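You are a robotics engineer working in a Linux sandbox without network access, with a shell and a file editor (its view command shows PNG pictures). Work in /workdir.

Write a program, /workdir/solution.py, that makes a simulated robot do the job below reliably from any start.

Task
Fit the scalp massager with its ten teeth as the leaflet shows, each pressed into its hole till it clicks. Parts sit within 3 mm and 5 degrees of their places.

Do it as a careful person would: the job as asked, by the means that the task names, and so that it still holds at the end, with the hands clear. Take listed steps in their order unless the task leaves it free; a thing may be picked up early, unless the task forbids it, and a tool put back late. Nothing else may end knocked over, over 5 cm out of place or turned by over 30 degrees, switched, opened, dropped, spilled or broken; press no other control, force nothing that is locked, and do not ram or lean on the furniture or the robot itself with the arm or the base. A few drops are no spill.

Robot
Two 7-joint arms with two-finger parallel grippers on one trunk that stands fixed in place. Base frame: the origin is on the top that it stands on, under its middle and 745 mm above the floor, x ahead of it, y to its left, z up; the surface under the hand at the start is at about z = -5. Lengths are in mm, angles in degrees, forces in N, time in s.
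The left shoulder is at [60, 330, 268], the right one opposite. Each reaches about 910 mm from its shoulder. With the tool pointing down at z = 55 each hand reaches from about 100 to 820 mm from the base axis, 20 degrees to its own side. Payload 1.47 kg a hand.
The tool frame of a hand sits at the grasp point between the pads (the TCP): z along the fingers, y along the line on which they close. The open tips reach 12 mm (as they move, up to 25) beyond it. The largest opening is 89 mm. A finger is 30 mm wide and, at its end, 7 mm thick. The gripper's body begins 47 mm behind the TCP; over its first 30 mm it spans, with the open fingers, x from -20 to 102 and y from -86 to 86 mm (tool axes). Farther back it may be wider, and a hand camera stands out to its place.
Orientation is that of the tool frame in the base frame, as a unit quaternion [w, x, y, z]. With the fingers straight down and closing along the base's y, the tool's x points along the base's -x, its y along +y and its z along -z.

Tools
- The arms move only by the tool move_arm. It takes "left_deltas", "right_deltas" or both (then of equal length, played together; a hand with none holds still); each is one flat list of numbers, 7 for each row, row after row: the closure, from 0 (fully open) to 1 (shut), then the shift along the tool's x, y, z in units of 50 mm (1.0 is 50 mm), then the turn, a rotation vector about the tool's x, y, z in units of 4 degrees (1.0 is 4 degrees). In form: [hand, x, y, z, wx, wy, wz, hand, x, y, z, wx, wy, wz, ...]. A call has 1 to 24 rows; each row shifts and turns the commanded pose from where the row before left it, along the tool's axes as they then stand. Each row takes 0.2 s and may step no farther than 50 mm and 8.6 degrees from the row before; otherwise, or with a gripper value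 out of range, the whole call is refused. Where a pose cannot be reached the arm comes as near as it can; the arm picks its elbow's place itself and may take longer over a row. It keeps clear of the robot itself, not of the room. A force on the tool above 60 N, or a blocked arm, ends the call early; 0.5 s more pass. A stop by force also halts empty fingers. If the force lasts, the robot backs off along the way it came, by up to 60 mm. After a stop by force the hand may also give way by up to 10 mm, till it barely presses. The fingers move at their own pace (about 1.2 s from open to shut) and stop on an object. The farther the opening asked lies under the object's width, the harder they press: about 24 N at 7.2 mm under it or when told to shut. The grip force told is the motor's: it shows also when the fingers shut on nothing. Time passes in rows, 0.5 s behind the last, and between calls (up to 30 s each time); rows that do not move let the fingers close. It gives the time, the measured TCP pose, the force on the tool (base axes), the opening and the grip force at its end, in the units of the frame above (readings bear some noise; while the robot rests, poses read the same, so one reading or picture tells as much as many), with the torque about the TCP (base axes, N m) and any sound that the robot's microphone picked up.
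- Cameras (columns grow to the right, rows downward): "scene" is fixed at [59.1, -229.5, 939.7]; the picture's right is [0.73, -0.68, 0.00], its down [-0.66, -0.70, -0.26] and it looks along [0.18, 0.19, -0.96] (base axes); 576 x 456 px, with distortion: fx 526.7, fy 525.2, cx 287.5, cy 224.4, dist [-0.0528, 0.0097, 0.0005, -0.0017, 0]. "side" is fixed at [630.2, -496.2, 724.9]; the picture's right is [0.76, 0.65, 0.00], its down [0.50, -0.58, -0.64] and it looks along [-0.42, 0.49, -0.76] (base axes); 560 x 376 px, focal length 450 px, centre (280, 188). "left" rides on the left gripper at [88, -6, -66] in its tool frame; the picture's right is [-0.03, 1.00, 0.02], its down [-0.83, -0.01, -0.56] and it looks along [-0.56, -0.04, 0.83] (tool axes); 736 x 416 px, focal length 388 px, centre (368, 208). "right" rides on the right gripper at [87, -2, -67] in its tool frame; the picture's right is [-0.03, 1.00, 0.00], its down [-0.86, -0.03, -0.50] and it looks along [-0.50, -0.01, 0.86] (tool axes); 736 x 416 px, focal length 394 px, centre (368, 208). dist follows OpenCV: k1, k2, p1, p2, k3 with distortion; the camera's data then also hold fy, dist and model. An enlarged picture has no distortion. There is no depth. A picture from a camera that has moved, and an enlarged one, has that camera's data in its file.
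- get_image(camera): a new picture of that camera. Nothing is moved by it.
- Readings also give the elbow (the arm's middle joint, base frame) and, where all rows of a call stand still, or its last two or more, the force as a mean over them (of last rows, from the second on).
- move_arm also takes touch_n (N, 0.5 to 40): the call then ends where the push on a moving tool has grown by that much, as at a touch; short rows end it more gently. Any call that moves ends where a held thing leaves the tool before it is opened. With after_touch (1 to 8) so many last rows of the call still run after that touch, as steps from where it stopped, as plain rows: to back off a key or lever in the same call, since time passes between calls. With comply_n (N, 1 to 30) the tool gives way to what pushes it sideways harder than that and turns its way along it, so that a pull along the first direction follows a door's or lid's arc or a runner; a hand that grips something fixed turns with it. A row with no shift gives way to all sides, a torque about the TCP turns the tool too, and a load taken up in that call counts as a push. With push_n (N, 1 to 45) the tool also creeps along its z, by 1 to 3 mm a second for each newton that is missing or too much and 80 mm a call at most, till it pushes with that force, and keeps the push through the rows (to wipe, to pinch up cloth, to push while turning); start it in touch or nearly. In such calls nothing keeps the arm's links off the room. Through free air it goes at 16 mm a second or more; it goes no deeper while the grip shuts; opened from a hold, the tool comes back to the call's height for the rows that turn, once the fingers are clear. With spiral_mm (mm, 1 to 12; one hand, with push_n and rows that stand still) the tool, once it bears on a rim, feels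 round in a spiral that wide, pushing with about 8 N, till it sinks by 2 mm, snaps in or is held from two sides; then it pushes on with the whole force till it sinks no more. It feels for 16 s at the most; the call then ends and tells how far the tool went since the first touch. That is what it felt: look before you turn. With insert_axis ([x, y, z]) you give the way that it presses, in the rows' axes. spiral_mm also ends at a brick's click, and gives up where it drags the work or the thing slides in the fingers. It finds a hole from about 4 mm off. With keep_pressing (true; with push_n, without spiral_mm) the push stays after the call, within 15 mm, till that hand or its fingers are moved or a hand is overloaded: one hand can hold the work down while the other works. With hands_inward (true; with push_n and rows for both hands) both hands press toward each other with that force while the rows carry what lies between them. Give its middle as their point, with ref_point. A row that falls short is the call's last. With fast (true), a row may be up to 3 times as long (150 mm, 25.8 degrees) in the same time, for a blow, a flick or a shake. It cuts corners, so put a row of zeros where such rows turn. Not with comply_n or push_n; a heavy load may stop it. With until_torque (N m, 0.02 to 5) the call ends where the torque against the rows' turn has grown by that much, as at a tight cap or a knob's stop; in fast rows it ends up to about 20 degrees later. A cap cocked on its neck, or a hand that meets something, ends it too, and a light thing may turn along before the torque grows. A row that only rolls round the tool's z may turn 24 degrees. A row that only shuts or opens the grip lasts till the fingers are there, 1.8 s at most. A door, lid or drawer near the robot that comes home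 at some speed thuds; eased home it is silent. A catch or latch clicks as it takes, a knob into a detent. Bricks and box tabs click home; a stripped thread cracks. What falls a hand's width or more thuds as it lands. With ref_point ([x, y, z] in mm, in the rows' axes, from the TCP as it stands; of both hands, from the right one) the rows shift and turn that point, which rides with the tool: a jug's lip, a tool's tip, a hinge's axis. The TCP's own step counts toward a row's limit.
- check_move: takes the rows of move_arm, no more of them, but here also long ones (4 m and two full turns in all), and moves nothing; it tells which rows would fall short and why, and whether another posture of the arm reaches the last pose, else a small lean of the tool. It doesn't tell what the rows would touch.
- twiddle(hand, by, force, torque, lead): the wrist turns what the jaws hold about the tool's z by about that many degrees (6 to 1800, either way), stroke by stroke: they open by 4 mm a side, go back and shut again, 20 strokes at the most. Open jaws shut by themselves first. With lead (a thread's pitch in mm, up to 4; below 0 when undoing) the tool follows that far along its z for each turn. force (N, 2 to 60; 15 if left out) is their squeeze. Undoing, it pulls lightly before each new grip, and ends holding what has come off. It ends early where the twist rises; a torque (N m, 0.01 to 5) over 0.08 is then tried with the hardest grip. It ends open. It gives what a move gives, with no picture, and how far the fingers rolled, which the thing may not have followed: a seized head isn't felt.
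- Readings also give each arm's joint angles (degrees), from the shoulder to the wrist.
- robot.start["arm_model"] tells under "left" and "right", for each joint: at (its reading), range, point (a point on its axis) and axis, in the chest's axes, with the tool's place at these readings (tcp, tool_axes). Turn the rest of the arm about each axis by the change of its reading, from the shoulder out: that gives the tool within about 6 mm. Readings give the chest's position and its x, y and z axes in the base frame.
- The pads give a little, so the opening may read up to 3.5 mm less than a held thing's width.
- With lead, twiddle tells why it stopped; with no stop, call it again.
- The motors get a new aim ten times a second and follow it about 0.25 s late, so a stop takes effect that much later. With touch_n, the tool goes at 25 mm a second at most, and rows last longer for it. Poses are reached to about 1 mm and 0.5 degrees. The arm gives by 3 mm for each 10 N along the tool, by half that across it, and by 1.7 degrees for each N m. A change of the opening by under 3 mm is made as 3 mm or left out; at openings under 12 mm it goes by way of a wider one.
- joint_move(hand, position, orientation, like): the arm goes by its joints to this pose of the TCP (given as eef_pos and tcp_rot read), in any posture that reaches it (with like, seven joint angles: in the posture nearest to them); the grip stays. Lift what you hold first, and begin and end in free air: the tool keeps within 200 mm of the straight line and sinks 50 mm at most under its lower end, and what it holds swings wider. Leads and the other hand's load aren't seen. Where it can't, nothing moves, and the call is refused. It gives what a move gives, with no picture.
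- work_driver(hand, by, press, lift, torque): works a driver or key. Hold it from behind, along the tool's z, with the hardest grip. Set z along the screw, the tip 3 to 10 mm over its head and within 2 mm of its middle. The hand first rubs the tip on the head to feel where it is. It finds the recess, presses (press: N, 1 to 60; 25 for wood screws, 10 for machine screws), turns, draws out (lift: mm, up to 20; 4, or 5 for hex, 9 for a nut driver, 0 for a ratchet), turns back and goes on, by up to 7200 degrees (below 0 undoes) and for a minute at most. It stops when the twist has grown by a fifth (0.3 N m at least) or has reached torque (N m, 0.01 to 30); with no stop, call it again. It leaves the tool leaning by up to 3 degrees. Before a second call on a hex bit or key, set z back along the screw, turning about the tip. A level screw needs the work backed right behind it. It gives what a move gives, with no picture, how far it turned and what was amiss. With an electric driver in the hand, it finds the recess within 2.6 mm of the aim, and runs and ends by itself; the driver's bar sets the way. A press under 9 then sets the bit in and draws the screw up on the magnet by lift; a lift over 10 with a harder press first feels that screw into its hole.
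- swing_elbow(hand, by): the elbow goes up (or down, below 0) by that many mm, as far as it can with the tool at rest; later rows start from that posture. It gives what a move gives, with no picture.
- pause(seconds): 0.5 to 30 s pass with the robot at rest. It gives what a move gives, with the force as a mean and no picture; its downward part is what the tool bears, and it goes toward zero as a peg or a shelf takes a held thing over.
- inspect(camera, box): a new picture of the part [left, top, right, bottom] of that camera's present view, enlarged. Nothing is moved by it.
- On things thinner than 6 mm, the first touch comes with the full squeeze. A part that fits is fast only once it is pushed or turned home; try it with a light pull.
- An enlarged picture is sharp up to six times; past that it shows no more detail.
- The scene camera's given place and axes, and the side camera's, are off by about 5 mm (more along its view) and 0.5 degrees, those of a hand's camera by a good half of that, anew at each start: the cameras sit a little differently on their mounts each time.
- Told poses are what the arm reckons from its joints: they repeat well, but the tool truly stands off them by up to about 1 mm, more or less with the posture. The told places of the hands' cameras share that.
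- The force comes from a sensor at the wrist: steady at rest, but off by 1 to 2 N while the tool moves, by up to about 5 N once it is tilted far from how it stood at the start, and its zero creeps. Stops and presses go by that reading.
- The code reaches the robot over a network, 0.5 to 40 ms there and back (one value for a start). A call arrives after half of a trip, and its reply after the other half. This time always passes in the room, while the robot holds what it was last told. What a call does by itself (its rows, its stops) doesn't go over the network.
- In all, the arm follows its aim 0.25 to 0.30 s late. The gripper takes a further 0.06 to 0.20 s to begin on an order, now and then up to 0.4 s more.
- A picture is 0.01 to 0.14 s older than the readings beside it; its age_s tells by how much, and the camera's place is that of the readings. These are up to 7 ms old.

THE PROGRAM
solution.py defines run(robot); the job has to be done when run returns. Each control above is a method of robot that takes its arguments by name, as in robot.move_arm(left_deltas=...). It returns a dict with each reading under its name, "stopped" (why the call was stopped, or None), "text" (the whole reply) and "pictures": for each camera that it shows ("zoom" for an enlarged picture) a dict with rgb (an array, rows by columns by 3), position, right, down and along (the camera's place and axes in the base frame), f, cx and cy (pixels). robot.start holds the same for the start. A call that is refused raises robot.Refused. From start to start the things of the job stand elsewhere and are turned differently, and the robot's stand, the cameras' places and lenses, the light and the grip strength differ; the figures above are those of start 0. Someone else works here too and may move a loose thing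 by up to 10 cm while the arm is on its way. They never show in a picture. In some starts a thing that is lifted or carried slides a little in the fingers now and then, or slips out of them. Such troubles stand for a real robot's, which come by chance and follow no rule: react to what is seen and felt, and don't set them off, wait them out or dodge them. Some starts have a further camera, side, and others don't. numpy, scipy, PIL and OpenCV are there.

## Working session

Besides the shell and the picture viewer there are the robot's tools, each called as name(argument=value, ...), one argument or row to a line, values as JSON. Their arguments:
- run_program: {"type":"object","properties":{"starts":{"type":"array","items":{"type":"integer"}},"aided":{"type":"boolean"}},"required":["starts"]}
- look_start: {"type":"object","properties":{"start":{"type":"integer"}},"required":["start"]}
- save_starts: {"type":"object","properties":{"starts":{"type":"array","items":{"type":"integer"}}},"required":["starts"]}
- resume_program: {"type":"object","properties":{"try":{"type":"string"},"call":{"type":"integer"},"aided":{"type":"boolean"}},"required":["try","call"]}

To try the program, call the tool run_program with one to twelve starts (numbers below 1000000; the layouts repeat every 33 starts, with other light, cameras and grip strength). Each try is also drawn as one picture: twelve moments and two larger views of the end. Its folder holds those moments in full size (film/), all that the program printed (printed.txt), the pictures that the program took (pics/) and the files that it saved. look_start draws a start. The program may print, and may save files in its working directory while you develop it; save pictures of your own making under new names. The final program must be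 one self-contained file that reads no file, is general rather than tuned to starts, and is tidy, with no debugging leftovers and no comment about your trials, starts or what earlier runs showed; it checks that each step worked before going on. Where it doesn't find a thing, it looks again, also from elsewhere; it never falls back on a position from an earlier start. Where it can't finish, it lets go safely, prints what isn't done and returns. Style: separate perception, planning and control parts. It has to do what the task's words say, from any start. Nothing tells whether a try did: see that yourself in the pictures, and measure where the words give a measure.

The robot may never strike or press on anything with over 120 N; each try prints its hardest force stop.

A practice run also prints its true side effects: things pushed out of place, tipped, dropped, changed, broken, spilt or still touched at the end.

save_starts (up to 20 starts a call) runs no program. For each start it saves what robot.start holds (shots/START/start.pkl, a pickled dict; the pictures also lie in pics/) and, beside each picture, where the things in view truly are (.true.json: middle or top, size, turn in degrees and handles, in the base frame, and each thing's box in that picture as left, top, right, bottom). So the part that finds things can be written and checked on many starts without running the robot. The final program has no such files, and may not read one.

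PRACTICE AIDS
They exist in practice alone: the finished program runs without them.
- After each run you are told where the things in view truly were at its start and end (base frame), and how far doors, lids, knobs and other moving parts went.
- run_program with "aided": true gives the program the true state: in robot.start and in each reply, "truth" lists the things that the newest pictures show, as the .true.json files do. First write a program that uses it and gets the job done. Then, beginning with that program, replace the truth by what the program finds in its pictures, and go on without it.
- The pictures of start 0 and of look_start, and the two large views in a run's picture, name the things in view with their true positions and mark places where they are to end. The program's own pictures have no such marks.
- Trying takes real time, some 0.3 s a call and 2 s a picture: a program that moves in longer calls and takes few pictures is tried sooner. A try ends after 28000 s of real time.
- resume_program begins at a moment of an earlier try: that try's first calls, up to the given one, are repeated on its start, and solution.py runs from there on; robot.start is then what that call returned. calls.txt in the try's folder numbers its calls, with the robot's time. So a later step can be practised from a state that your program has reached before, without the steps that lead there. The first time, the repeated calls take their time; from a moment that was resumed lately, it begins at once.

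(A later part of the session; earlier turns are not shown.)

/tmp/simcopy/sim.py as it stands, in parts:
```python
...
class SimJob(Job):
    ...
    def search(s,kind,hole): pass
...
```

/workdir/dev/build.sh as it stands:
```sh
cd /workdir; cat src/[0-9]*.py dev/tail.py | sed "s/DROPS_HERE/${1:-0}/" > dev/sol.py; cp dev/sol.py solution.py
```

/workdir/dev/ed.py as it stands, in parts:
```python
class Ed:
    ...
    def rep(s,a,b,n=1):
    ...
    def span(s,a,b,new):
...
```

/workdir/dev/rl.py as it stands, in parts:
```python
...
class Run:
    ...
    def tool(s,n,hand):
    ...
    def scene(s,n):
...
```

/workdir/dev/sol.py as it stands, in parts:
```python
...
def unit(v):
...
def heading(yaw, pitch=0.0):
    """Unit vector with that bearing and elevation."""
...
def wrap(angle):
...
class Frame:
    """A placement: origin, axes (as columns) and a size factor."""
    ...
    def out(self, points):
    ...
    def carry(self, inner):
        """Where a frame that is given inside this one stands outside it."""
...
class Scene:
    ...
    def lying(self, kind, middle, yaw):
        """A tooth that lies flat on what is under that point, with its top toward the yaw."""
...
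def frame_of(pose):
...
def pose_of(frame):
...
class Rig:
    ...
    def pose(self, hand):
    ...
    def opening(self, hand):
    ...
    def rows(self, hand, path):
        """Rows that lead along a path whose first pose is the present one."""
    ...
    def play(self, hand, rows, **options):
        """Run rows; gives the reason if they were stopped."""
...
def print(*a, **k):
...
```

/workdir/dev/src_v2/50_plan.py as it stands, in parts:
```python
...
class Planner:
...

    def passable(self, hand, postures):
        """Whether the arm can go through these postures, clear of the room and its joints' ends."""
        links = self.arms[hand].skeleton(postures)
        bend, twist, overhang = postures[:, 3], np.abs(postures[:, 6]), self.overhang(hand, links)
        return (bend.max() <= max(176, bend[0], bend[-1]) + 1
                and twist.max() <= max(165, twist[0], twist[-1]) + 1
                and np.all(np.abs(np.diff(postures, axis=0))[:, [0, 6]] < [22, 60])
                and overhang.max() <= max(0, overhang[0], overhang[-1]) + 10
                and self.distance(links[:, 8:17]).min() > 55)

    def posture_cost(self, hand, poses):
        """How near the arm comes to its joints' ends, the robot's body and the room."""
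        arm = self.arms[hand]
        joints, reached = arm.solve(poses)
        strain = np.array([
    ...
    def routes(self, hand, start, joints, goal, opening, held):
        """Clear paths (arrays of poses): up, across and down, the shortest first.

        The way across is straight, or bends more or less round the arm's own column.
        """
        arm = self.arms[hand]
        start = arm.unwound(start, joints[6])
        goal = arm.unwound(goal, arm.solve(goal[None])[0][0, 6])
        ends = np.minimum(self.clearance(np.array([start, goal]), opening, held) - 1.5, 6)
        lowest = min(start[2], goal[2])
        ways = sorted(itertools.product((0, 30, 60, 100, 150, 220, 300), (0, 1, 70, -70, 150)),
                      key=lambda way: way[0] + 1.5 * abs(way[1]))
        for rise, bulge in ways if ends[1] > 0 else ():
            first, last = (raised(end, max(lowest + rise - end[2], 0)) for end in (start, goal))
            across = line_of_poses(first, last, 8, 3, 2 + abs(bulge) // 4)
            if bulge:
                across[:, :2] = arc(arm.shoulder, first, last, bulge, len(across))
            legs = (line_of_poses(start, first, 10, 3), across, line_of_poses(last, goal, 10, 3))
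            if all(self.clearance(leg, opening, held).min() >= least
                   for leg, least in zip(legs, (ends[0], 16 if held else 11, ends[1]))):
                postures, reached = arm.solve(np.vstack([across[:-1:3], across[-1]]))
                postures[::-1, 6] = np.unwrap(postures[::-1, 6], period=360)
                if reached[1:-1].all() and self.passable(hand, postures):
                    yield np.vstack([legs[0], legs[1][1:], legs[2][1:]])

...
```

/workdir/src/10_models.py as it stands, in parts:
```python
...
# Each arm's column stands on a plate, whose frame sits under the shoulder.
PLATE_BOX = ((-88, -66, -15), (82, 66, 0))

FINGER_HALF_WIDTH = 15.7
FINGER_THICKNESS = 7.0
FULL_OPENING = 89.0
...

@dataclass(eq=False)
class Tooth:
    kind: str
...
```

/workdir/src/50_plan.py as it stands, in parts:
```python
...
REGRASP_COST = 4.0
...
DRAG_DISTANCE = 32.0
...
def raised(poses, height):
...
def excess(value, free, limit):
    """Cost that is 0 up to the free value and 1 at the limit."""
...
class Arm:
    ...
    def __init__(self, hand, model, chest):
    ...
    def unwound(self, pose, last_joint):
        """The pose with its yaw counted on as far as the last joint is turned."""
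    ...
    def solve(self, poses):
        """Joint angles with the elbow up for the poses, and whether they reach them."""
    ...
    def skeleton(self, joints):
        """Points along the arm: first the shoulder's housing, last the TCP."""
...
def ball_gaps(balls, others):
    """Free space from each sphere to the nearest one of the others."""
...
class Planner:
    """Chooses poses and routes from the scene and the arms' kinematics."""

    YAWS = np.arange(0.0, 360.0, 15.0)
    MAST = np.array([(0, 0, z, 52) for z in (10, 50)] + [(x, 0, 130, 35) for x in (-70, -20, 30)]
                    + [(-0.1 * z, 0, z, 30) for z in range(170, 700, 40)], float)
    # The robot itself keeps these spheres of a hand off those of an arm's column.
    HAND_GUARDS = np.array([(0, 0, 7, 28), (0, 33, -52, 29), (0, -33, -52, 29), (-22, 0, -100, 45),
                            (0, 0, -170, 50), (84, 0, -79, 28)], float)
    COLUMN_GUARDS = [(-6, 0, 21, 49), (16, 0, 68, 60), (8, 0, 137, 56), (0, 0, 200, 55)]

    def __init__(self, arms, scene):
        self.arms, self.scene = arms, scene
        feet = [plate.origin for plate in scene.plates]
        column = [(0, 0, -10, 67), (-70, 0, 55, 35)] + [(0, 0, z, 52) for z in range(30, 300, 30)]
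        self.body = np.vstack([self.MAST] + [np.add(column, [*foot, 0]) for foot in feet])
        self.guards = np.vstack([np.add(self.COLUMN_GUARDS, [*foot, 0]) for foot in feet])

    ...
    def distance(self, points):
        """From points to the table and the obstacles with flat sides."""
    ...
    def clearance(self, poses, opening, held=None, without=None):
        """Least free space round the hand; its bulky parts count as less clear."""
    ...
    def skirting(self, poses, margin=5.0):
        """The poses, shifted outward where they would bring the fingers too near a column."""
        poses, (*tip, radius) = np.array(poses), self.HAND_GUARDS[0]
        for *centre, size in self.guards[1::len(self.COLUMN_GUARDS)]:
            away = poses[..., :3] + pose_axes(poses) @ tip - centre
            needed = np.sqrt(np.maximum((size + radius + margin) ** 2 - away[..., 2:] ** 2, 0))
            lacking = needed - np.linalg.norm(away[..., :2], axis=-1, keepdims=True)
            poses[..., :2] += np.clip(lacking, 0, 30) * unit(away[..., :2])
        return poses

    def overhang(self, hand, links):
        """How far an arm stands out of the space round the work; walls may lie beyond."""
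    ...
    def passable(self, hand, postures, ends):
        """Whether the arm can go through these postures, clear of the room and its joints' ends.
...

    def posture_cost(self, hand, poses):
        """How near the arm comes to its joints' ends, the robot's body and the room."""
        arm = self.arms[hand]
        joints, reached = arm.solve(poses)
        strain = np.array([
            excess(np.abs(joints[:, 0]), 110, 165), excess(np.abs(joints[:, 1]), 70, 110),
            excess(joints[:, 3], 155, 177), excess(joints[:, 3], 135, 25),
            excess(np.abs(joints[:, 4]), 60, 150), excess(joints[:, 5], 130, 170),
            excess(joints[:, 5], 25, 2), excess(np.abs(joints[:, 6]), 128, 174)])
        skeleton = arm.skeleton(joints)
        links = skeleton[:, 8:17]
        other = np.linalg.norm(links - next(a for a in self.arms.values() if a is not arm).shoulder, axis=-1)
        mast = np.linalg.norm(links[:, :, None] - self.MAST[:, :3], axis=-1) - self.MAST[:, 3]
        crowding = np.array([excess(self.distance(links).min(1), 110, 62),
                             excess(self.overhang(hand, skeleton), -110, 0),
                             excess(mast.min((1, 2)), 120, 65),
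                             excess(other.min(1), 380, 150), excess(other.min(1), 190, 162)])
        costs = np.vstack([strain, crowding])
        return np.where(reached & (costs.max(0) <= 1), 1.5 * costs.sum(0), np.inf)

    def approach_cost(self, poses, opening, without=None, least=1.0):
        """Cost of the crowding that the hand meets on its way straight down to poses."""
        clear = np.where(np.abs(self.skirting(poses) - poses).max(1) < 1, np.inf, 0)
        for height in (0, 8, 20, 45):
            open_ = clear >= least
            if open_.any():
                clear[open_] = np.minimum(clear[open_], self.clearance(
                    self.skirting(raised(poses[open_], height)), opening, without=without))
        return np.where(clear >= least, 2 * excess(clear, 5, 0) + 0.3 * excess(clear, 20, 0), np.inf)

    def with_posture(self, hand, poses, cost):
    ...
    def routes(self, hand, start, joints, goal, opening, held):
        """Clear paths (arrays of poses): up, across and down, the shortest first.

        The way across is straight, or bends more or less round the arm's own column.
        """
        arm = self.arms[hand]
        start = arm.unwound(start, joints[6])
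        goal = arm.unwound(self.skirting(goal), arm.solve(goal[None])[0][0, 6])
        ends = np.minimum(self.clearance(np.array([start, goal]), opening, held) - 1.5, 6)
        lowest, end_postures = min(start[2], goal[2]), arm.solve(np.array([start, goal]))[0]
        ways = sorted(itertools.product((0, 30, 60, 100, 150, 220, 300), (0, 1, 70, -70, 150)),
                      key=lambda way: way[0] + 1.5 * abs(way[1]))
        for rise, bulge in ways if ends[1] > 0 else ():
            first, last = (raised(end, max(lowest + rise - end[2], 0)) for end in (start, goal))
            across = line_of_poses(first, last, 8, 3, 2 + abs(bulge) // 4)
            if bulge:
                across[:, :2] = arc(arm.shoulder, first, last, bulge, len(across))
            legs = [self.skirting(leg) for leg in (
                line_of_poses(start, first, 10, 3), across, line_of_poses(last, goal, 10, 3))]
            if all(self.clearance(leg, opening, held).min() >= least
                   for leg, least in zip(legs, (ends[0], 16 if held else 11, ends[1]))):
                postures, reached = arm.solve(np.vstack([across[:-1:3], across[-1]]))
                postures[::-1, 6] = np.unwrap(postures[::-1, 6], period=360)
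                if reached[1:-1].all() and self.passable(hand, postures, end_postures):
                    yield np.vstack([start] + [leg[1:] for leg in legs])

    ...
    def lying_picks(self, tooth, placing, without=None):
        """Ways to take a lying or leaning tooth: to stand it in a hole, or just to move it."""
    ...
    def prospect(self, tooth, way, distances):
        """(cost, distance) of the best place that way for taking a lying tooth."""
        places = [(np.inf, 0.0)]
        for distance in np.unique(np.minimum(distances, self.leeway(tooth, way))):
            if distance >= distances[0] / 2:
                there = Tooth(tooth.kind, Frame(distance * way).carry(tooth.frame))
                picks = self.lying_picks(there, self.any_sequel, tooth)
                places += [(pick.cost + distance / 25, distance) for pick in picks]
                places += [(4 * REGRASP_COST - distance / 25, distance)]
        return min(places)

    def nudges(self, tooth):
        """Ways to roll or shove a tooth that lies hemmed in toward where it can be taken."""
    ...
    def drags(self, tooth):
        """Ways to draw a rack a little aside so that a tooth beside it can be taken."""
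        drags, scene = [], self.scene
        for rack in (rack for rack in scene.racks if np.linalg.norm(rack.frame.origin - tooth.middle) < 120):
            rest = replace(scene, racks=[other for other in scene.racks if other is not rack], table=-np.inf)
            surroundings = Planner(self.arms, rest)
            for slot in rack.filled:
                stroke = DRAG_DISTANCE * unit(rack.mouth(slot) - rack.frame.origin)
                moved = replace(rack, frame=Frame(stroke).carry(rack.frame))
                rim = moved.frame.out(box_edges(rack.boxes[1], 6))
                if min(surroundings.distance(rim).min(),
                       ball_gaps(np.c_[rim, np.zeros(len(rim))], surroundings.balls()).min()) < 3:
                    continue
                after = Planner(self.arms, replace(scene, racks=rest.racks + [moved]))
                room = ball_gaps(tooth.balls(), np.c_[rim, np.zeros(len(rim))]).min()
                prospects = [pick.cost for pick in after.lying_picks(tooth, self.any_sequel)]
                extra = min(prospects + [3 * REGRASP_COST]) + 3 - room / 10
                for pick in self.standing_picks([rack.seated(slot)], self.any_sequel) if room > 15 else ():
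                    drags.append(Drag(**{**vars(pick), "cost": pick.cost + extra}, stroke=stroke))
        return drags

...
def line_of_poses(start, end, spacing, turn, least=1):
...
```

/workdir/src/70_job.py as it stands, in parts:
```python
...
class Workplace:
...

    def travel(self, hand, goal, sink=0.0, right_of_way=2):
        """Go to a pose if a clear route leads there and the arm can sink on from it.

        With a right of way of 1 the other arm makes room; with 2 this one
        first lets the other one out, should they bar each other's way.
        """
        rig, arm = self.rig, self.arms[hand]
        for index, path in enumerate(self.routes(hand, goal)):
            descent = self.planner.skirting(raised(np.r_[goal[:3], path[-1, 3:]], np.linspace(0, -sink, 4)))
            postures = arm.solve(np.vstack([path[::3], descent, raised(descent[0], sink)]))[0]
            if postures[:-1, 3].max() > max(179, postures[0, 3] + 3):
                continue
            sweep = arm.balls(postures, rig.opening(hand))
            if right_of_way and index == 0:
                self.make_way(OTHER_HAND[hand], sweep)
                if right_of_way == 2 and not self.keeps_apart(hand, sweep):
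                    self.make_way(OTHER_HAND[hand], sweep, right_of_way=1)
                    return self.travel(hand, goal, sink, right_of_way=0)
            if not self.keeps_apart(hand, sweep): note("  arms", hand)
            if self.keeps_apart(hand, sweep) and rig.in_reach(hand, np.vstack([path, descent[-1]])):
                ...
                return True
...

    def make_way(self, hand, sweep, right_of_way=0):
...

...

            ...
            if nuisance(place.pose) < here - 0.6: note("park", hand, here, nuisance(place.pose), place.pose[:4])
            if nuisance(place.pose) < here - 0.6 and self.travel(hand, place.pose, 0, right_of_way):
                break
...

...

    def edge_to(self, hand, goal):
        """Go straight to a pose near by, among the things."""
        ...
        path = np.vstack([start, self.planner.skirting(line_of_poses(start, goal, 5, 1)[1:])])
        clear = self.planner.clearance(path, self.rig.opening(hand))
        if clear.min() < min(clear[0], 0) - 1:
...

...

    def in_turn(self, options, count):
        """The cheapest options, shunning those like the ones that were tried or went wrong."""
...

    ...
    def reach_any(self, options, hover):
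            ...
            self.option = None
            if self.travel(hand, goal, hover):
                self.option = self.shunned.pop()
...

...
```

```bash
cd /workdir/dev; cat > t5.py <<'E'
from rl import *
import glob,re
np.set_printoptions(precision=1,suppress=True,linewidth=220)
def HG(op): return np.array([(0,s*0.46*op,10,28) for s in (1,-1)]+[(0,s*(35+0.35*op),-50,27) for s in (1,-1)]+[(-23,0,-90,42),(0,0,-170,48),(86,0,-82,30)])
C0=np.array([(-6,0,21,49),(17,0,63,59),(8,0,139,54),(0,0,205,57)],float)
C=np.vstack([C0+[60,y,0,0] for y in (330,-330)])
def gaps(pose,op):
    H=HG(op); c=frame_of(pose).out(H[:,:3])
    return (cdist(c,C[:,:3])-C[:,3]-H[:,3:]).min(1)
fails=[];oks=[]
for d in sorted(glob.glob('/workdir/runs/03[2-57]_start*')):
    m=re.search(r'(\d+)_start(\d+)$',d)
    try: r=Run(m[1]+'_'+m[2])
    except Exception: continue
    for i,(n,k,x) in enumerate(r.calls):
        if n!='move_arm': continue
        h='left' if 'left_deltas' in k else 'right'; p=pose_of(r.tool(i,h)); g=gaps(p,x[h+'_grip_width'])
        if "robot's body" in x['text']: fails.append(g.min()); print(m[0],i,h,p,x[h+'_grip_width'],g)
        elif g.min()<8: oks.append((round(g.min(),1),int(g.argmin())))
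print(sorted(oks)[:60])
E
python t5.py; grep -n "skirting\|GUARDS\|guards\|passable\|DRAG_DIST" ../src/*.py sim.py | cut -c1-170
```

```text
033_start248 181 left [169.  342.5  40.6 -36.8 -41.7  31. ] 0.0 [  5.1   5.1  57.6  25.9  64.9 115.1  45.1]
035_start248 179 left [161.  349.2  35.1 -15.1 -50.   13.8] 0.0 [ 2.5  2.5 43.2 14.7 50.7 94.1 19. ]
035_start280 345 left [ 130.8  411.9  320.7 -179.8    3.9   -1.6] 14.8 [ 62.9  70.9  97.2 133.2 124.  196.1 177. ]
035_start289 165 right [179.9 290.9  56.  -86.1  19.9   1.3] 50.0 [44.2  2.5 83.7  2.4 51.2 52.5 27.4]
037_start116 175 left [166.3 353.7  55.   68.9 -37.7  14.7] 16.7 [-3.2  9.6 11.9 61.7 56.  89.6 16.9]
037_start116 209 left [152.5 352.5  23.6 -54.3 -30.7  41.9] 0.0 [ -2.3  -2.3  56.4  11.5  53.  112.6  62.7]
037_start116 258 left [167.6 351.2  56.4  68.4 -37.2  14.9] 23.5 [-5.3 12.9 10.9 64.4 56.1 88.4 17.9]
037_start116 346 left [151.2 354.9  22.8 -17.2 -49.8  15.6] 0.0 [ 0.2  0.2 43.6  5.9 45.3 94.5 24.3]
037_start149 174 left [164.5 358.6  40.9 -24.9 -47.1  21.9] 0.0 [  4.3   4.3  56.1  25.2  63.8 112.4  42.9]
037_start149 238 left [171.5 351.7  60.5  82.7 -49.8   6.2] 23.6 [-2.3 18.5  5.1 69.1 52.1 93.2 31.4]
037_start149 254 left [171.8 351.3  59.7  83.1 -49.6   6.3] 23.6 [-2.  18.8  4.7 69.1 51.8 93.  32. ]
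037_start149 279 left [167.3 355.4  62.   74.9 -38.5  10.3] 24.0 [-5.5 14.   9.8 66.2 55.6 83.5 20.2]
037_start149 434 left [153.3 363.6  27.  144.9 -42.7  29.7] 0.0 [  0.6   0.6  15.5  56.9  43.9 113.6  99. ]
037_start248 170 left [169.7 345.6  53.1 -37.1 -41.4  31.3] 0.0 [  2.9   2.9  58.7  32.   69.6 118.4  51.6]
037_start248 196 left [160.  349.4  33.5 164.8 -49.9  13.5] 0.0 [  2.3   2.3  13.1  42.8  24.4  93.  104.3]
037_start248 230 left [156.3 350.8  24.7 -56.  -28.9  43.5] 0.0 [ -0.2  -0.2  59.3  15.3  56.7 116.5  65.4]
037_start248 261 left [156.9 350.5  25.1 -57.9 -27.4  44.3] 0.0 [ -0.   -0.   60.   15.9  57.2 117.4  67.3]
037_start248 292 left [157.4 351.2  26.4 -60.1 -26.3  45.1] 0.0 [ -0.2  -0.2  60.7  16.9  57.8 118.9  70.2]
037_start83 468 right [178.2 359.6  50.9 -21.3  14.4  37.2] 48.4 [ 30.6   3.   80.1  33.2  75.6 114.2  23.9]
[(np.float64(-6.0), 0), (np.float64(-6.0), 0), (np.float64(-5.5), 0), (np.float64(-4.0), 0), (np.float64(-3.7), 0), (np.float64(-3.4), 0), (np.float64(-2.8), 0), (np.float64(-2.6), 0), (np.float64(-2.3), 0), (np.float64(-2.2), 0), (np.float64(-2.0), 0), (np.float64(-2.0), 2), (np.float64(-1.9), 2), (np.float64(-1.4), 0), (np.float64(-1.3), 0), (np.float64(-1.1), 0), (np.float64(-1.0), 2), (np.float64(-0.8), 0), (np.float64(-0.8), 0), (np.float64(-0.7), 0), (np.float64(-0.5), 0), (np.float64(-0.5), 0), (np.float64(-0.5), 0), (np.float64(-0.4), 0), (np.float64(-0.3), 2), (np.float64(-0.3), 2), (np.float64(0.1), 2), (np.float64(0.1), 2), (np.float64(0.1), 2), (np.float64(0.2), 1), (np.float64(0.4), 0), (np.float64(0.6), 2), (np.float64(0.7), 0), (np.float64(0.8), 0), (np.float64(1.0), 0), (np.float64(1.2), 0), (np.float64(1.2), 1), (np.float64(1.2), 2), (np.float64(1.3), 4), (np.float64(1.4), 0), (np.float64(1.4), 4), (np.float64(1.7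), 0), (np.float64(1.8), 0), (np.float64(1.8), 0), (np.float64(1.8), 1), (np.float64(1.8), 4), (np.float64(2.1), 0), (np.float64(2.3), 0), (np.float64(2.4), 1), (np.float64(2.4), 1), (np.float64(2.5), 0), (np.float64(2.5), 0), (np.float64(2.5), 4), (np.float64(2.6), 0), (np.float64(2.6), 0), (np.float64(2.6), 0), (np.float64(2.6), 0), (np.float64(2.7), 0), (np.float64(2.7), 0), (np.float64(2.7), 0)]
../src/50_plan.py:14:DRAG_DISTANCE = 32.0
../src/50_plan.py:138:        Those of the shoulder are slim, since the robot guards it by itself.
../src/50_plan.py:226:    HAND_GUARDS = np.array([(0, 0, 7, 28), (0, 33, -52, 29), (0, -33, -52, 29), (-22, 0, -100, 45),
../src/50_plan.py:228:    COLUMN_GUARDS = [(-6, 0, 21, 49), (16, 0, 68, 60), (8, 0, 137, 56), (0, 0, 200, 55)]
../src/50_plan.py:235:        self.guards = np.vstack([np.add(self.COLUMN_GUARDS, [*foot, 0]) for foot in feet])
../src/50_plan.py:261:        guards = np.dstack([(self.guards[:, :3] - origins) @ axes, np.tile(self.guards[:, 3], (len(poses), 1))])
../src/50_plan.py:262:        boxes, clear = hand_boxes(opening), 5 * ball_gaps(guards, self.HAND_GUARDS).min(1)
../src/50_plan.py:275:    def skirting(self, poses, margin=5.0):
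../src/50_plan.py:277:        poses, (*tip, radius) = np.array(poses), self.HAND_GUARDS[0]
../src/50_plan.py:278:        for *centre, size in self.guards[1::len(self.COLUMN_GUARDS)]:
../src/50_plan.py:307:    def passable(self, hand, postures, ends):
../src/50_plan.py:343:        clear = np.where(np.abs(self.skirting(poses) - poses).max(1) < 1, np.inf, 0)
../src/50_plan.py:348:                    self.skirting(raised(poses[open_], height)), opening, without=without))
../src/50_plan.py:401:        goal = arm.unwound(self.skirting(goal), arm.solve(goal[None])[0][0, 6])
../src/50_plan.py:411:            legs = [self.skirting(leg) for leg in (
../src/50_plan.py:417:                if reached[1:-1].all() and self.passable(hand, postures, end_postures):
../src/50_plan.py:613:                stroke = DRAG_DISTANCE * unit(rack.mouth(slot) - rack.frame.origin)
../src/50_plan.py:652:                & (cdist(spots[:, :2], self.guards[:, :2]).min(1) > 120))
../src/70_job.py:59:        goal = self.planner.skirting(start, 18)
../src/70_job.py:90:            descent = self.planner.skirting(raised(np.r_[goal[:3], path[-1, 3:]], np.linspace(0, -sink, 4)))
../src/70_job.py:145:                and self.planner.passable(hand, postures, postures[[0, -1]])
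../src/70_job.py:160:        path = np.vstack([start, self.planner.skirting(line_of_poses(start, goal, 5, 1)[1:])])
../src/70_job.py:169:        self.edge_to(hand, high if np.allclose(self.planner.skirting(high), high) else raised(pose, 6))
../src/70_job.py:173:        self.rig.shift(hand, (self.planner.skirting(raised(pose, height)) - pose)[:3], spacing)
```

```bash
cd /workdir/dev; rm -rf src_v3; cp -r ../src src_v3; cat > e1.py <<'E'
from ed import Ed
with Ed('10_models.py') as e:
    e.rep('''@dataclass(eq=False)
class Tooth:''','''def hand_guards(opening):
    """Spheres round the hand that the robot keeps off its own body; first those of the two finger tips."""
    tip, knuckle = 0.46 * opening, 35 + 0.35 * opening
    return np.array([(0, tip, 10, 28), (0, -tip, 10, 28), (0, knuckle, -50, 28), (0, -knuckle, -50, 28),
                     (-23, 0, -90, 42), (0, 0, -170, 48), (86, 0, -82, 29)])


@dataclass(eq=False)
class Tooth:''')
    e.rep('''PLATE_BOX = ((-88, -66, -15), (82, 66, 0))
''','''PLATE_BOX = ((-88, -66, -15), (82, 66, 0))
# Spheres round a column that the robot keeps its hands off; the first stands out the farthest.
COLUMN_GUARDS = [(17, 0, 63, 59), (-6, 0, 21, 49), (8, 0, 139, 55), (0, 0, 205, 57)]
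''')
with Ed('50_plan.py') as e:
    e.span("    # The robot itself keeps these spheres","\n    def __init__(self, arms, scene):","")
    e.rep("np.add(self.COLUMN_GUARDS,","np.add(COLUMN_GUARDS,")
    e.rep("ball_gaps(guards, self.HAND_GUARDS)","ball_gaps(guards, hand_guards(opening))")
    e.span("    def skirting(","            away = poses",'''    def skirting(self, poses, opening, margin=7.5):
        """The poses, shifted outward where they would bring a finger tip too near a column."""
        poses, tips = np.array(poses), hand_guards(opening)[:2]
        for (*centre, size), (*tip, radius) in itertools.product(self.guards[::len(COLUMN_GUARDS)], tips):
''')
    e.span("    def passable(","    def posture_cost(",'''    def passable(self, hand, postures):
        """Whether the arm can go through these postures, clear of the things and its joints' ends."""
        bend, twist = postures[:, 3], np.abs(postures[:, 6])
        return (bend.max() <= max(176, bend[0], bend[-1]) + 1
                and twist.max() <= max(165, twist[0], twist[-1]) + 1
                and np.all(np.abs(np.diff(postures, axis=0))[:, [0, 6]] < [22, 60])
                and self.distance(self.arms[hand].skeleton(postures)[:, 8:17]).min() > 55)

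    def stays_in_room(self, hand, postures):
        """Whether the arm keeps off the walls on a way whose ends may lie a little nearer to them."""
        out = self.overhang(hand, self.arms[hand].skeleton(postures))
        return out.max() <= max(0, out[0], min(out[-1], 12)) + 3

''')
    e.rep("np.abs(self.skirting(poses) - poses).max(1) < 1","np.abs(self.skirting(poses, opening, 3) - poses).max(1) < 1")
    e.rep("self.skirting(raised(poses[open_], height)), opening,","self.skirting(raised(poses[open_], height), opening), opening,")
    e.rep("arm.unwound(self.skirting(goal), arm.solve","arm.unwound(goal, arm.solve")
    e.rep("        lowest, end_postures = min(start[2], goal[2]), arm.solve(np.array([start, goal]))[0]\n","        lowest = min(start[2], goal[2])\n")
    e.rep("legs = [self.skirting(leg) for leg","legs = [self.skirting(leg, opening) for leg")
    e.rep('''                if reached[1:-1].all() and self.passable(hand, postures, end_postures):
                    yield np.vstack([start] + [leg[1:] for leg in legs])
''','''                path = np.vstack([start] + [leg[1:] for leg in legs])
                if (reached[1:-1].all() and self.passable(hand, postures)
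                        and self.stays_in_room(hand, arm.solve(np.vstack([path[::3], path[-1]]))[0])):
                    yield path
''')
    e.rep("DRAG_DISTANCE = 32.0","DRAG_DISTANCES = (30.0, 40.0)")
    e.rep('''            for slot in rack.filled:
                stroke = DRAG_DISTANCE * unit(''','''            for slot, distance in itertools.product(rack.filled, DRAG_DISTANCES):
                stroke = distance * unit(''')
with Ed('70_job.py') as e:
    e.rep("self.planner.skirting(start, 18)","self.planner.skirting(start, self.rig.opening(hand), 18)")
    e.rep('''    def travel(self, hand, goal, sink=0.0, right_of_way=2):
        """Go to a pose if a clear route leads there and the arm can sink on from it.
''','''    def travel(self, hand, goal, sink=0.0, opening=0.0, right_of_way=2):
        """Go to a pose if a clear route leads there, and the hand can then open and sink that far.
''')
    e.rep('''        for index, path in enumerate(self.routes(hand, goal)):
            descent = self.planner.skirting(raised(''','''        skirting = partial(self.planner.skirting, opening=max(opening, rig.opening(hand)))
        for index, path in enumerate(self.routes(hand, skirting(goal))):
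            descent = skirting(raised(''')
    e.rep("self.travel(hand, goal, sink, right_of_way=0)","self.travel(hand, goal, sink, opening, right_of_way=0)")
    e.rep("self.travel(hand, place.pose, 0, right_of_way)","self.travel(hand, place.pose, right_of_way=right_of_way)")
    e.rep("self.planner.passable(hand, postures, postures[[0, -1]])","self.planner.passable(hand, postures) and self.planner.stays_in_room(hand, postures)")
    e.span("    def edge_to(","        clear = self.planner.clearance(path, self.rig.opening(hand))",'''    def short_way(self, hand, goal, spacing):
        """A path to a pose near by: straight, except that it bends round a column."""
        start = self.rig.pose(hand)
        start[3] = goal[3] + wrap(start[3] - goal[3])
        line = line_of_poses(start, goal, spacing, 1)
        return np.vstack([start, self.planner.skirting(line[1:], self.rig.opening(hand))])

    def edge_to(self, hand, goal):
        """Go to a pose near by, among the things."""
        path = self.short_way(hand, goal, 5)
''')
    e.span("        self.edge_to(hand, high if","    def in_turn(",'''        unhindered = np.allclose(self.planner.skirting(high, self.rig.opening(hand)), high)
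        self.edge_to(hand, high if unhindered else raised(pose, 6))

    def rise(self, hand, height, spacing=10.0):
        path = self.short_way(hand, raised(self.rig.pose(hand), height), spacing)
        self.rig.play(hand, self.rig.rows(hand, path))

''')
    e.rep("if self.travel(hand, goal, hover):","if self.travel(hand, goal, hover, option.opening or 0):")
E
cat ed.py; python e1.py && sh build.sh; diff -r src_v3 ../src | head -230
```

```text
class Ed:
    def __init__(s,p): s.p='/workdir/src/'+p; s.s=open(s.p).read()
    def rep(s,a,b,n=1):
        assert a in s.s,a
        s.s=s.s.replace(a,b,n); return s
    def span(s,a,b,new):
        i=s.s.index(a); j=s.s.index(b,i) if b else len(s.s); s.s=s.s[:i]+new+s.s[j:]; return s
    def __enter__(s): return s
    def __exit__(s,t,*a):
        if t is None: open(s.p,'w').write(s.s)
diff -r src_v3/10_models.py ../src/10_models.py
34a35,36
> # Spheres round a column that the robot keeps its hands off; the first stands out the farthest.
> COLUMN_GUARDS = [(17, 0, 63, 59), (-6, 0, 21, 49), (8, 0, 139, 55), (0, 0, 205, 57)]
85a88,94
> 
> 
> def hand_guards(opening):
>     """Spheres round the hand that the robot keeps off its own body; first those of the two finger tips."""
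>     tip, knuckle = 0.46 * opening, 35 + 0.35 * opening
>     return np.array([(0, tip, 10, 28), (0, -tip, 10, 28), (0, knuckle, -50, 28), (0, -knuckle, -50, 28),
>                      (-23, 0, -90, 42), (0, 0, -170, 48), (86, 0, -82, 29)])
diff -r src_v3/50_plan.py ../src/50_plan.py
14c14
< DRAG_DISTANCE = 32.0
---
> DRAG_DISTANCES = (30.0, 40.0)
225,228d224
<     # The robot itself keeps these spheres of a hand off those of an arm's column.
<     HAND_GUARDS = np.array([(0, 0, 7, 28), (0, 33, -52, 29), (0, -33, -52, 29), (-22, 0, -100, 45),
<                             (0, 0, -170, 50), (84, 0, -79, 28)], float)
<     COLUMN_GUARDS = [(-6, 0, 21, 49), (16, 0, 68, 60), (8, 0, 137, 56), (0, 0, 200, 55)]
235c231
<         self.guards = np.vstack([np.add(self.COLUMN_GUARDS, [*foot, 0]) for foot in feet])
---
>         self.guards = np.vstack([np.add(COLUMN_GUARDS, [*foot, 0]) for foot in feet])
262c258
<         boxes, clear = hand_boxes(opening), 5 * ball_gaps(guards, self.HAND_GUARDS).min(1)
---
>         boxes, clear = hand_boxes(opening), 5 * ball_gaps(guards, hand_guards(opening)).min(1)
275,278c271,274
<     def skirting(self, poses, margin=5.0):
<         """The poses, shifted outward where they would bring the fingers too near a column."""
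<         poses, (*tip, radius) = np.array(poses), self.HAND_GUARDS[0]
<         for *centre, size in self.guards[1::len(self.COLUMN_GUARDS)]:
---
>     def skirting(self, poses, opening, margin=7.5):
>         """The poses, shifted outward where they would bring a finger tip too near a column."""
>         poses, tips = np.array(poses), hand_guards(opening)[:2]
>         for (*centre, size), (*tip, radius) in itertools.product(self.guards[::len(COLUMN_GUARDS)], tips):
307,312c303,304
<     def passable(self, hand, postures, ends):
<         """Whether the arm can go through these postures, clear of the room and its joints' ends.
< 
<         They are part of a way between two end postures, which may lie nearer to a wall.
<         """
<         links = self.arms[hand].skeleton(postures)
---
>     def passable(self, hand, postures):
>         """Whether the arm can go through these postures, clear of the things and its joints' ends."""
314d305
<         at_start, at_goal = self.overhang(hand, self.arms[hand].skeleton(ends))
318,319c309,314
<                 and self.overhang(hand, links).max() <= max(0, at_start, min(at_goal, 12)) + 3
<                 and self.distance(links[:, 8:17]).min() > 55)
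---
>                 and self.distance(self.arms[hand].skeleton(postures)[:, 8:17]).min() > 55)
> 
>     def stays_in_room(self, hand, postures):
>         """Whether the arm keeps off the walls on a way whose ends may lie a little nearer to them."""
>         out = self.overhang(hand, self.arms[hand].skeleton(postures))
>         return out.max() <= max(0, out[0], min(out[-1], 12)) + 3
343c338
<         clear = np.where(np.abs(self.skirting(poses) - poses).max(1) < 1, np.inf, 0)
---
>         clear = np.where(np.abs(self.skirting(poses, opening, 3) - poses).max(1) < 1, np.inf, 0)
348c343
<                     self.skirting(raised(poses[open_], height)), opening, without=without))
---
>                     self.skirting(raised(poses[open_], height), opening), opening, without=without))
401c396
<         goal = arm.unwound(self.skirting(goal), arm.solve(goal[None])[0][0, 6])
---
>         goal = arm.unwound(goal, arm.solve(goal[None])[0][0, 6])
403c398
<         lowest, end_postures = min(start[2], goal[2]), arm.solve(np.array([start, goal]))[0]
---
>         lowest = min(start[2], goal[2])
411c406
<             legs = [self.skirting(leg) for leg in (
---
>             legs = [self.skirting(leg, opening) for leg in (
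417,418c412,415
<                 if reached[1:-1].all() and self.passable(hand, postures, end_postures):
<                     yield np.vstack([start] + [leg[1:] for leg in legs])
---
>                 path = np.vstack([start] + [leg[1:] for leg in legs])
>                 if (reached[1:-1].all() and self.passable(hand, postures)
>                         and self.stays_in_room(hand, arm.solve(np.vstack([path[::3], path[-1]]))[0])):
>                     yield path
612,613c609,610
<             for slot in rack.filled:
<                 stroke = DRAG_DISTANCE * unit(rack.mouth(slot) - rack.frame.origin)
---
>             for slot, distance in itertools.product(rack.filled, DRAG_DISTANCES):
>                 stroke = distance * unit(rack.mouth(slot) - rack.frame.origin)
diff -r src_v3/70_job.py ../src/70_job.py
59c59
<         goal = self.planner.skirting(start, 18)
---
>         goal = self.planner.skirting(start, self.rig.opening(hand), 18)
82,83c82,83
<     def travel(self, hand, goal, sink=0.0, right_of_way=2):
<         """Go to a pose if a clear route leads there and the arm can sink on from it.
---
>     def travel(self, hand, goal, sink=0.0, opening=0.0, right_of_way=2):
>         """Go to a pose if a clear route leads there, and the hand can then open and sink that far.
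89,90c89,91
<         for index, path in enumerate(self.routes(hand, goal)):
<             descent = self.planner.skirting(raised(np.r_[goal[:3], path[-1, 3:]], np.linspace(0, -sink, 4)))
---
>         skirting = partial(self.planner.skirting, opening=max(opening, rig.opening(hand)))
>         for index, path in enumerate(self.routes(hand, skirting(goal))):
>             descent = skirting(raised(np.r_[goal[:3], path[-1, 3:]], np.linspace(0, -sink, 4)))
99c100
<                     return self.travel(hand, goal, sink, right_of_way=0)
---
>                     return self.travel(hand, goal, sink, opening, right_of_way=0)
119c120
<             if nuisance(place.pose) < here - 0.6 and self.travel(hand, place.pose, 0, right_of_way):
---
>             if nuisance(place.pose) < here - 0.6 and self.travel(hand, place.pose, right_of_way=right_of_way):
145c146
<                 and self.planner.passable(hand, postures, postures[[0, -1]])
---
>                 and self.planner.passable(hand, postures) and self.planner.stays_in_room(hand, postures)
156,157c157,158
<     def edge_to(self, hand, goal):
<         """Go straight to a pose near by, among the things."""
---
>     def short_way(self, hand, goal, spacing):
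>         """A path to a pose near by: straight, except that it bends round a column."""
160c161,166
<         path = np.vstack([start, self.planner.skirting(line_of_poses(start, goal, 5, 1)[1:])])
---
>         line = line_of_poses(start, goal, spacing, 1)
>         return np.vstack([start, self.planner.skirting(line[1:], self.rig.opening(hand))])
> 
>     def edge_to(self, hand, goal):
>         """Go to a pose near by, among the things."""
>         path = self.short_way(hand, goal, 5)
169c175,176
<         self.edge_to(hand, high if np.allclose(self.planner.skirting(high), high) else raised(pose, 6))
---
>         unhindered = np.allclose(self.planner.skirting(high, self.rig.opening(hand)), high)
>         self.edge_to(hand, high if unhindered else raised(pose, 6))
172,173c179,180
<         pose = self.rig.pose(hand)
<         self.rig.shift(hand, (self.planner.skirting(raised(pose, height)) - pose)[:3], spacing)
---
>         path = self.short_way(hand, raised(self.rig.pose(hand), height), spacing)
>         self.rig.play(hand, self.rig.rows(hand, path))
207c214
<             if self.travel(hand, goal, hover):
---
>             if self.travel(hand, goal, hover, option.opening or 0):
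```

```bash
cd /workdir/dev; cat > e1.py <<'E'
from ed import Ed
with Ed('50_plan.py') as e:
    e.rep('''        clear = np.where(np.abs(self.skirting(poses, opening, 3) - poses).max(1) < 1, np.inf, 0)
''','''        detour = np.linalg.norm(self.skirting(poses, opening) - poses, axis=1)
        clear = np.where(detour < 6, np.inf, 0)
''')
    e.rep('''        return np.where(clear >= least, 2 * excess(clear, 5, 0) + 0.3 * excess(clear, 20, 0), np.inf)
''','''        cost = 2 * excess(clear, 5, 0) + 0.3 * excess(clear, 20, 0) + detour / 2
        return np.where(clear >= least, cost, np.inf)
''')
    e.rep('''                places += [(4 * REGRASP_COST - distance / 25, distance)]
''','''                before, after = self.column_distance(np.array([tooth.middle, there.middle]))
                if after > min(before, 150):
                    places += [(4 * REGRASP_COST - distance / 25, distance)]
''')
    e.rep("(cdist(spots[:, :2], self.guards[:, :2]).min(1) > 120)","(self.column_distance(spots) > 137)")
    e.rep('''    def skirting(self,''','''    def column_distance(self, points):
        return cdist(points[:, :2], [plate.origin[:2] for plate in self.scene.plates]).min(1)

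    def skirting(self,''')
E
python e1.py && sh build.sh; cat > t6.py <<'E'
from rl import *
np.set_printoptions(precision=1,suppress=True,linewidth=220)
r=Run('35_248'); sc,pl=r.scene(240)
t0=sc.loose[0]; rack=sc.racks[1]; f0=rack.frame; filled=dict(rack.filled)
def show(tag,opts,n=2):
    opts=sorted(opts,key=lambda o:o.cost)
    print('   ',tag,len(opts),*['| %s %.1f %s op%s %s'%(o.hand,o.cost,o.pose.round(),o.opening,getattr(o,'stroke','')) for o in opts[:n]])
for shift,gone in ((-32,()),(0,()),(8,()),(8,(0,)),(8,(0,3))):
    rack.frame=Frame(shift*heading(11)).carry(f0); rack.filled={k:v for k,v in filled.items() if k not in gone}
    for x in ((152,) if shift<0 else (150,153,158,164,170,176)):
        t=sc.lying('short',np.array([x,340-(x-152)*0.27,0]),-105); sc.loose=[t]
        print(shift,gone,x)
        show('pick',pl.lying_picks(t,pl.any_sequel)); N=pl.nudges(t); show('roll',[n for n in N if n.lift<0]); show('shove',[n for n in N if n.lift>0])
        if shift<0: show('drag',pl.drags(t),4)
E
python t6.py
```

```text
-32 () 152
    pick 0
    roll 0
    shove 0
    drag 3890 | left 14.8 [269. 302.  66. 180.   0.  12.] op24.0 [39.3  7.4  0. ] | left 14.8 [274. 302.  65. 180.   0.  24.] op24.0 [39.3  7.4  0. ] | left 14.8 [274. 304.  65. 195.  -6.  23.] op24.0 [39.3  7.4  0. ] | left 14.8 [269. 301.  66. 165.   3.  12.] op24.0 [39.3  7.4  0. ]
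0 () 150
    pick 0
    roll 19 | left 15.5 [160. 349.  22. -15. -50.  13.] op0 [11.6 -3.1  0. ] | left 15.5 [160. 349.  22. 165. -50.  13.] op0 [11.6 -3.1  0. ]
    shove 0
0 () 153
    pick 0
    roll 13 | left 14.1 [165. 348.  22. -15. -50.  13.] op0 [ 7.7 -2.1  0. ] | left 14.1 [165. 348.  22. 165. -50.  13.] op0 [ 7.7 -2.1  0. ]
    shove 0
0 () 158
    pick 1 | left 12.6 [162. 350.  22.  68. -37.  15.] op17.0 
    roll 0
    shove 0
0 () 164
    pick 2 | left 10.2 [168. 349.  22.  68. -37.  15.] op17.0  | left 10.9 [168. 349.  22.  68. -37.  15.] op24.0 
    roll 0
    shove 0
0 () 170
    pick 3 | left 9.6 [173. 351.  20.  82. -50.   7.] op17.0  | left 9.9 [173. 347.  22.  75. -39.  10.] op17.0 
    roll 13 | left 13.1 [168. 347.  22. 345. -50.  13.] op0 [-15.5   4.1   0. ] | left 13.1 [168. 347.  22. 165. -50.  13.] op0 [-15.5   4.1   0. ]
    shove 0
0 () 176
    pick 0
    roll 11 | left 11.8 [174. 345.  22. 345. -50.  13.] op0 [-15.5   4.1   0. ] | left 11.8 [174. 345.  22. 165. -50.  13.] op0 [-15.5   4.1   0. ]
    shove 0
8 () 150
    pick 0
    roll 18 | left 16.7 [160. 349.  22. -15. -50.  13.] op0 [11.6 -3.1  0. ] | left 16.7 [160. 349.  22. 165. -50.  13.] op0 [11.6 -3.1  0. ]
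    shove 0
8 () 153
    pick 0
    roll 28 | left 14.1 [165. 348.  22. -15. -50.  13.] op0 [ 7.7 -2.1  0. ] | left 14.1 [165. 348.  22. 165. -50.  13.] op0 [ 7.7 -2.1  0. ]
    shove 0
8 () 158
    pick 1 | left 12.9 [162. 350.  22.  68. -37.  15.] op17.0 
    roll 15 | left 12.5 [166. 348.  22. -15. -50.  13.] op0 [15.5 -4.1  0. ] | left 12.5 [166. 348.  22. 165. -50.  13.] op0 [15.5 -4.1  0. ]
    shove 0
8 () 164
    pick 0
    roll 4 | left 11.4 [176. 345.  22. -15. -50.  13.] op0 [ 7.7 -2.1  0. ] | left 11.4 [176. 345.  22. 165. -50.  13.] op0 [ 7.7 -2.1  0. ]
    shove 0
8 () 170
    pick 3 | left 9.4 [173. 347.  22.  75. -39.  10.] op17.0  | left 9.4 [173. 351.  20.  82. -50.   7.] op24.0 
    roll 17 | left 13.6 [168. 347.  22. 345. -50.  13.] op0 [-15.5   4.1   0. ] | left 13.6 [168. 347.  22. 165. -50.  13.] op0 [-15.5   4.1   0. ]
    shove 0
8 () 176
    pick 4 | left 9.5 [179. 343.  20.  75. -48.  13.] op17.0  | left 9.8 [179. 349.  20.  82. -50.   7.] op17.0 
    roll 22 | left 11.7 [174. 345.  22. 345. -50.  13.] op0 [-15.5   4.1   0. ] | left 11.7 [174. 345.  22. 165. -50.  13.] op0 [-15.5   4.1   0. ]
    shove 0
8 (0,) 150
    pick 0
    roll 24 | left 14.9 [160. 349.  22. -15. -50.  13.] op0 [11.6 -3.1  0. ] | left 14.9 [160. 349.  22. 165. -50.  13.] op0 [11.6 -3.1  0. ]
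    shove 0
8 (0,) 153
    pick 0
    roll 32 | left 13.4 [165. 348.  22. -15. -50.  13.] op0 [ 7.7 -2.1  0. ] | left 13.4 [165. 348.  22. 165. -50.  13.] op0 [ 7.7 -2.1  0. ]
    shove 0
8 (0,) 158
    pick 1 | left 12.4 [162. 350.  22.  68. -37.  15.] op17.0 
    roll 20 | left 12.0 [166. 348.  22. -15. -50.  13.] op0 [15.5 -4.1  0. ] | left 12.0 [166. 348.  22. 165. -50.  13.] op0 [15.5 -4.1  0. ]
    shove 0
8 (0,) 164
    pick 4 | left 9.6 [168. 349.  22.  68. -37.  15.] op17.0  | left 10.2 [168. 349.  22.  68. -37.  15.] op24.0 
    roll 4 | left 11.4 [176. 345.  22. -15. -50.  13.] op0 [ 7.7 -2.1  0. ] | left 11.4 [176. 345.  22. 165. -50.  13.] op0 [ 7.7 -2.1  0. ]
    shove 0
8 (0,) 170
    pick 7 | left 8.6 [172. 341.  21.  68. -37.  15.] op24.0  | left 9.0 [174. 347.  22.  68. -37.  15.] op24.0 
    roll 17 | left 12.6 [168. 347.  22. 345. -50.  13.] op0 [-15.5   4.1   0. ] | left 12.6 [168. 347.  22. 165. -50.  13.] op0 [-15.5   4.1   0. ]
    shove 0
8 (0,) 176
    pick 5 | left 8.9 [177. 338.  20.  75. -48.  13.] op17.0  | left 9.5 [179. 343.  20.  75. -48.  13.] op17.0 
    roll 24 | left 11.0 [174. 345.  22. 345. -50.  13.] op0 [-15.5   4.1   0. ] | left 11.0 [174. 345.  22. 165. -50.  13.] op0 [-15.5   4.1   0. ]
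    shove 0
8 (0, 3) 150
    pick 0
    roll 24 | left 14.9 [160. 349.  22. -15. -50.  13.] op0 [11.6 -3.1  0. ] | left 14.9 [160. 349.  22. 165. -50.  13.] op0 [11.6 -3.1  0. ]
    shove 0
8 (0, 3) 153
    pick 0
    roll 32 | left 13.4 [165. 348.  22. -15. -50.  13.] op0 [ 7.7 -2.1  0. ] | left 13.4 [165. 348.  22. 165. -50.  13.] op0 [ 7.7 -2.1  0. ]
    shove 0
8 (0, 3) 158
    pick 1 | left 12.4 [162. 350.  22.  68. -37.  15.] op17.0 
    roll 26 | left 12.0 [166. 348.  22. -15. -50.  13.] op0 [15.5 -4.1  0. ] | left 12.0 [166. 348.  22. 165. -50.  13.] op0 [15.5 -4.1  0. ]
    shove 0
8 (0, 3) 164
    pick 4 | left 9.6 [168. 349.  22.  68. -37.  15.] op17.0  | left 10.2 [168. 349.  22.  68. -37.  15.] op24.0 
    roll 4 | left 11.4 [176. 345.  22. -15. -50.  13.] op0 [ 7.7 -2.1  0. ] | left 11.4 [176. 345.  22. 165. -50.  13.] op0 [ 7.7 -2.1  0. ]
    shove 0
8 (0, 3) 170
    pick 7 | left 8.6 [172. 341.  21.  68. -37.  15.] op24.0  | left 9.0 [174. 347.  22.  68. -37.  15.] op24.0 
    roll 17 | left 12.6 [168. 347.  22. 345. -50.  13.] op0 [-15.5   4.1   0. ] | left 12.6 [168. 347.  22. 165. -50.  13.] op0 [-15.5   4.1   0. ]
    shove 0
8 (0, 3) 176
    pick 5 | left 8.9 [177. 338.  20.  75. -48.  13.] op17.0  | left 9.5 [179. 343.  20.  75. -48.  13.] op17.0 
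    roll 24 | left 11.0 [174. 345.  22. 345. -50.  13.] op0 [-15.5   4.1   0. ] | left 11.0 [174. 345.  22. 165. -50.  13.] op0 [-15.5   4.1   0. ]
    shove 0
```

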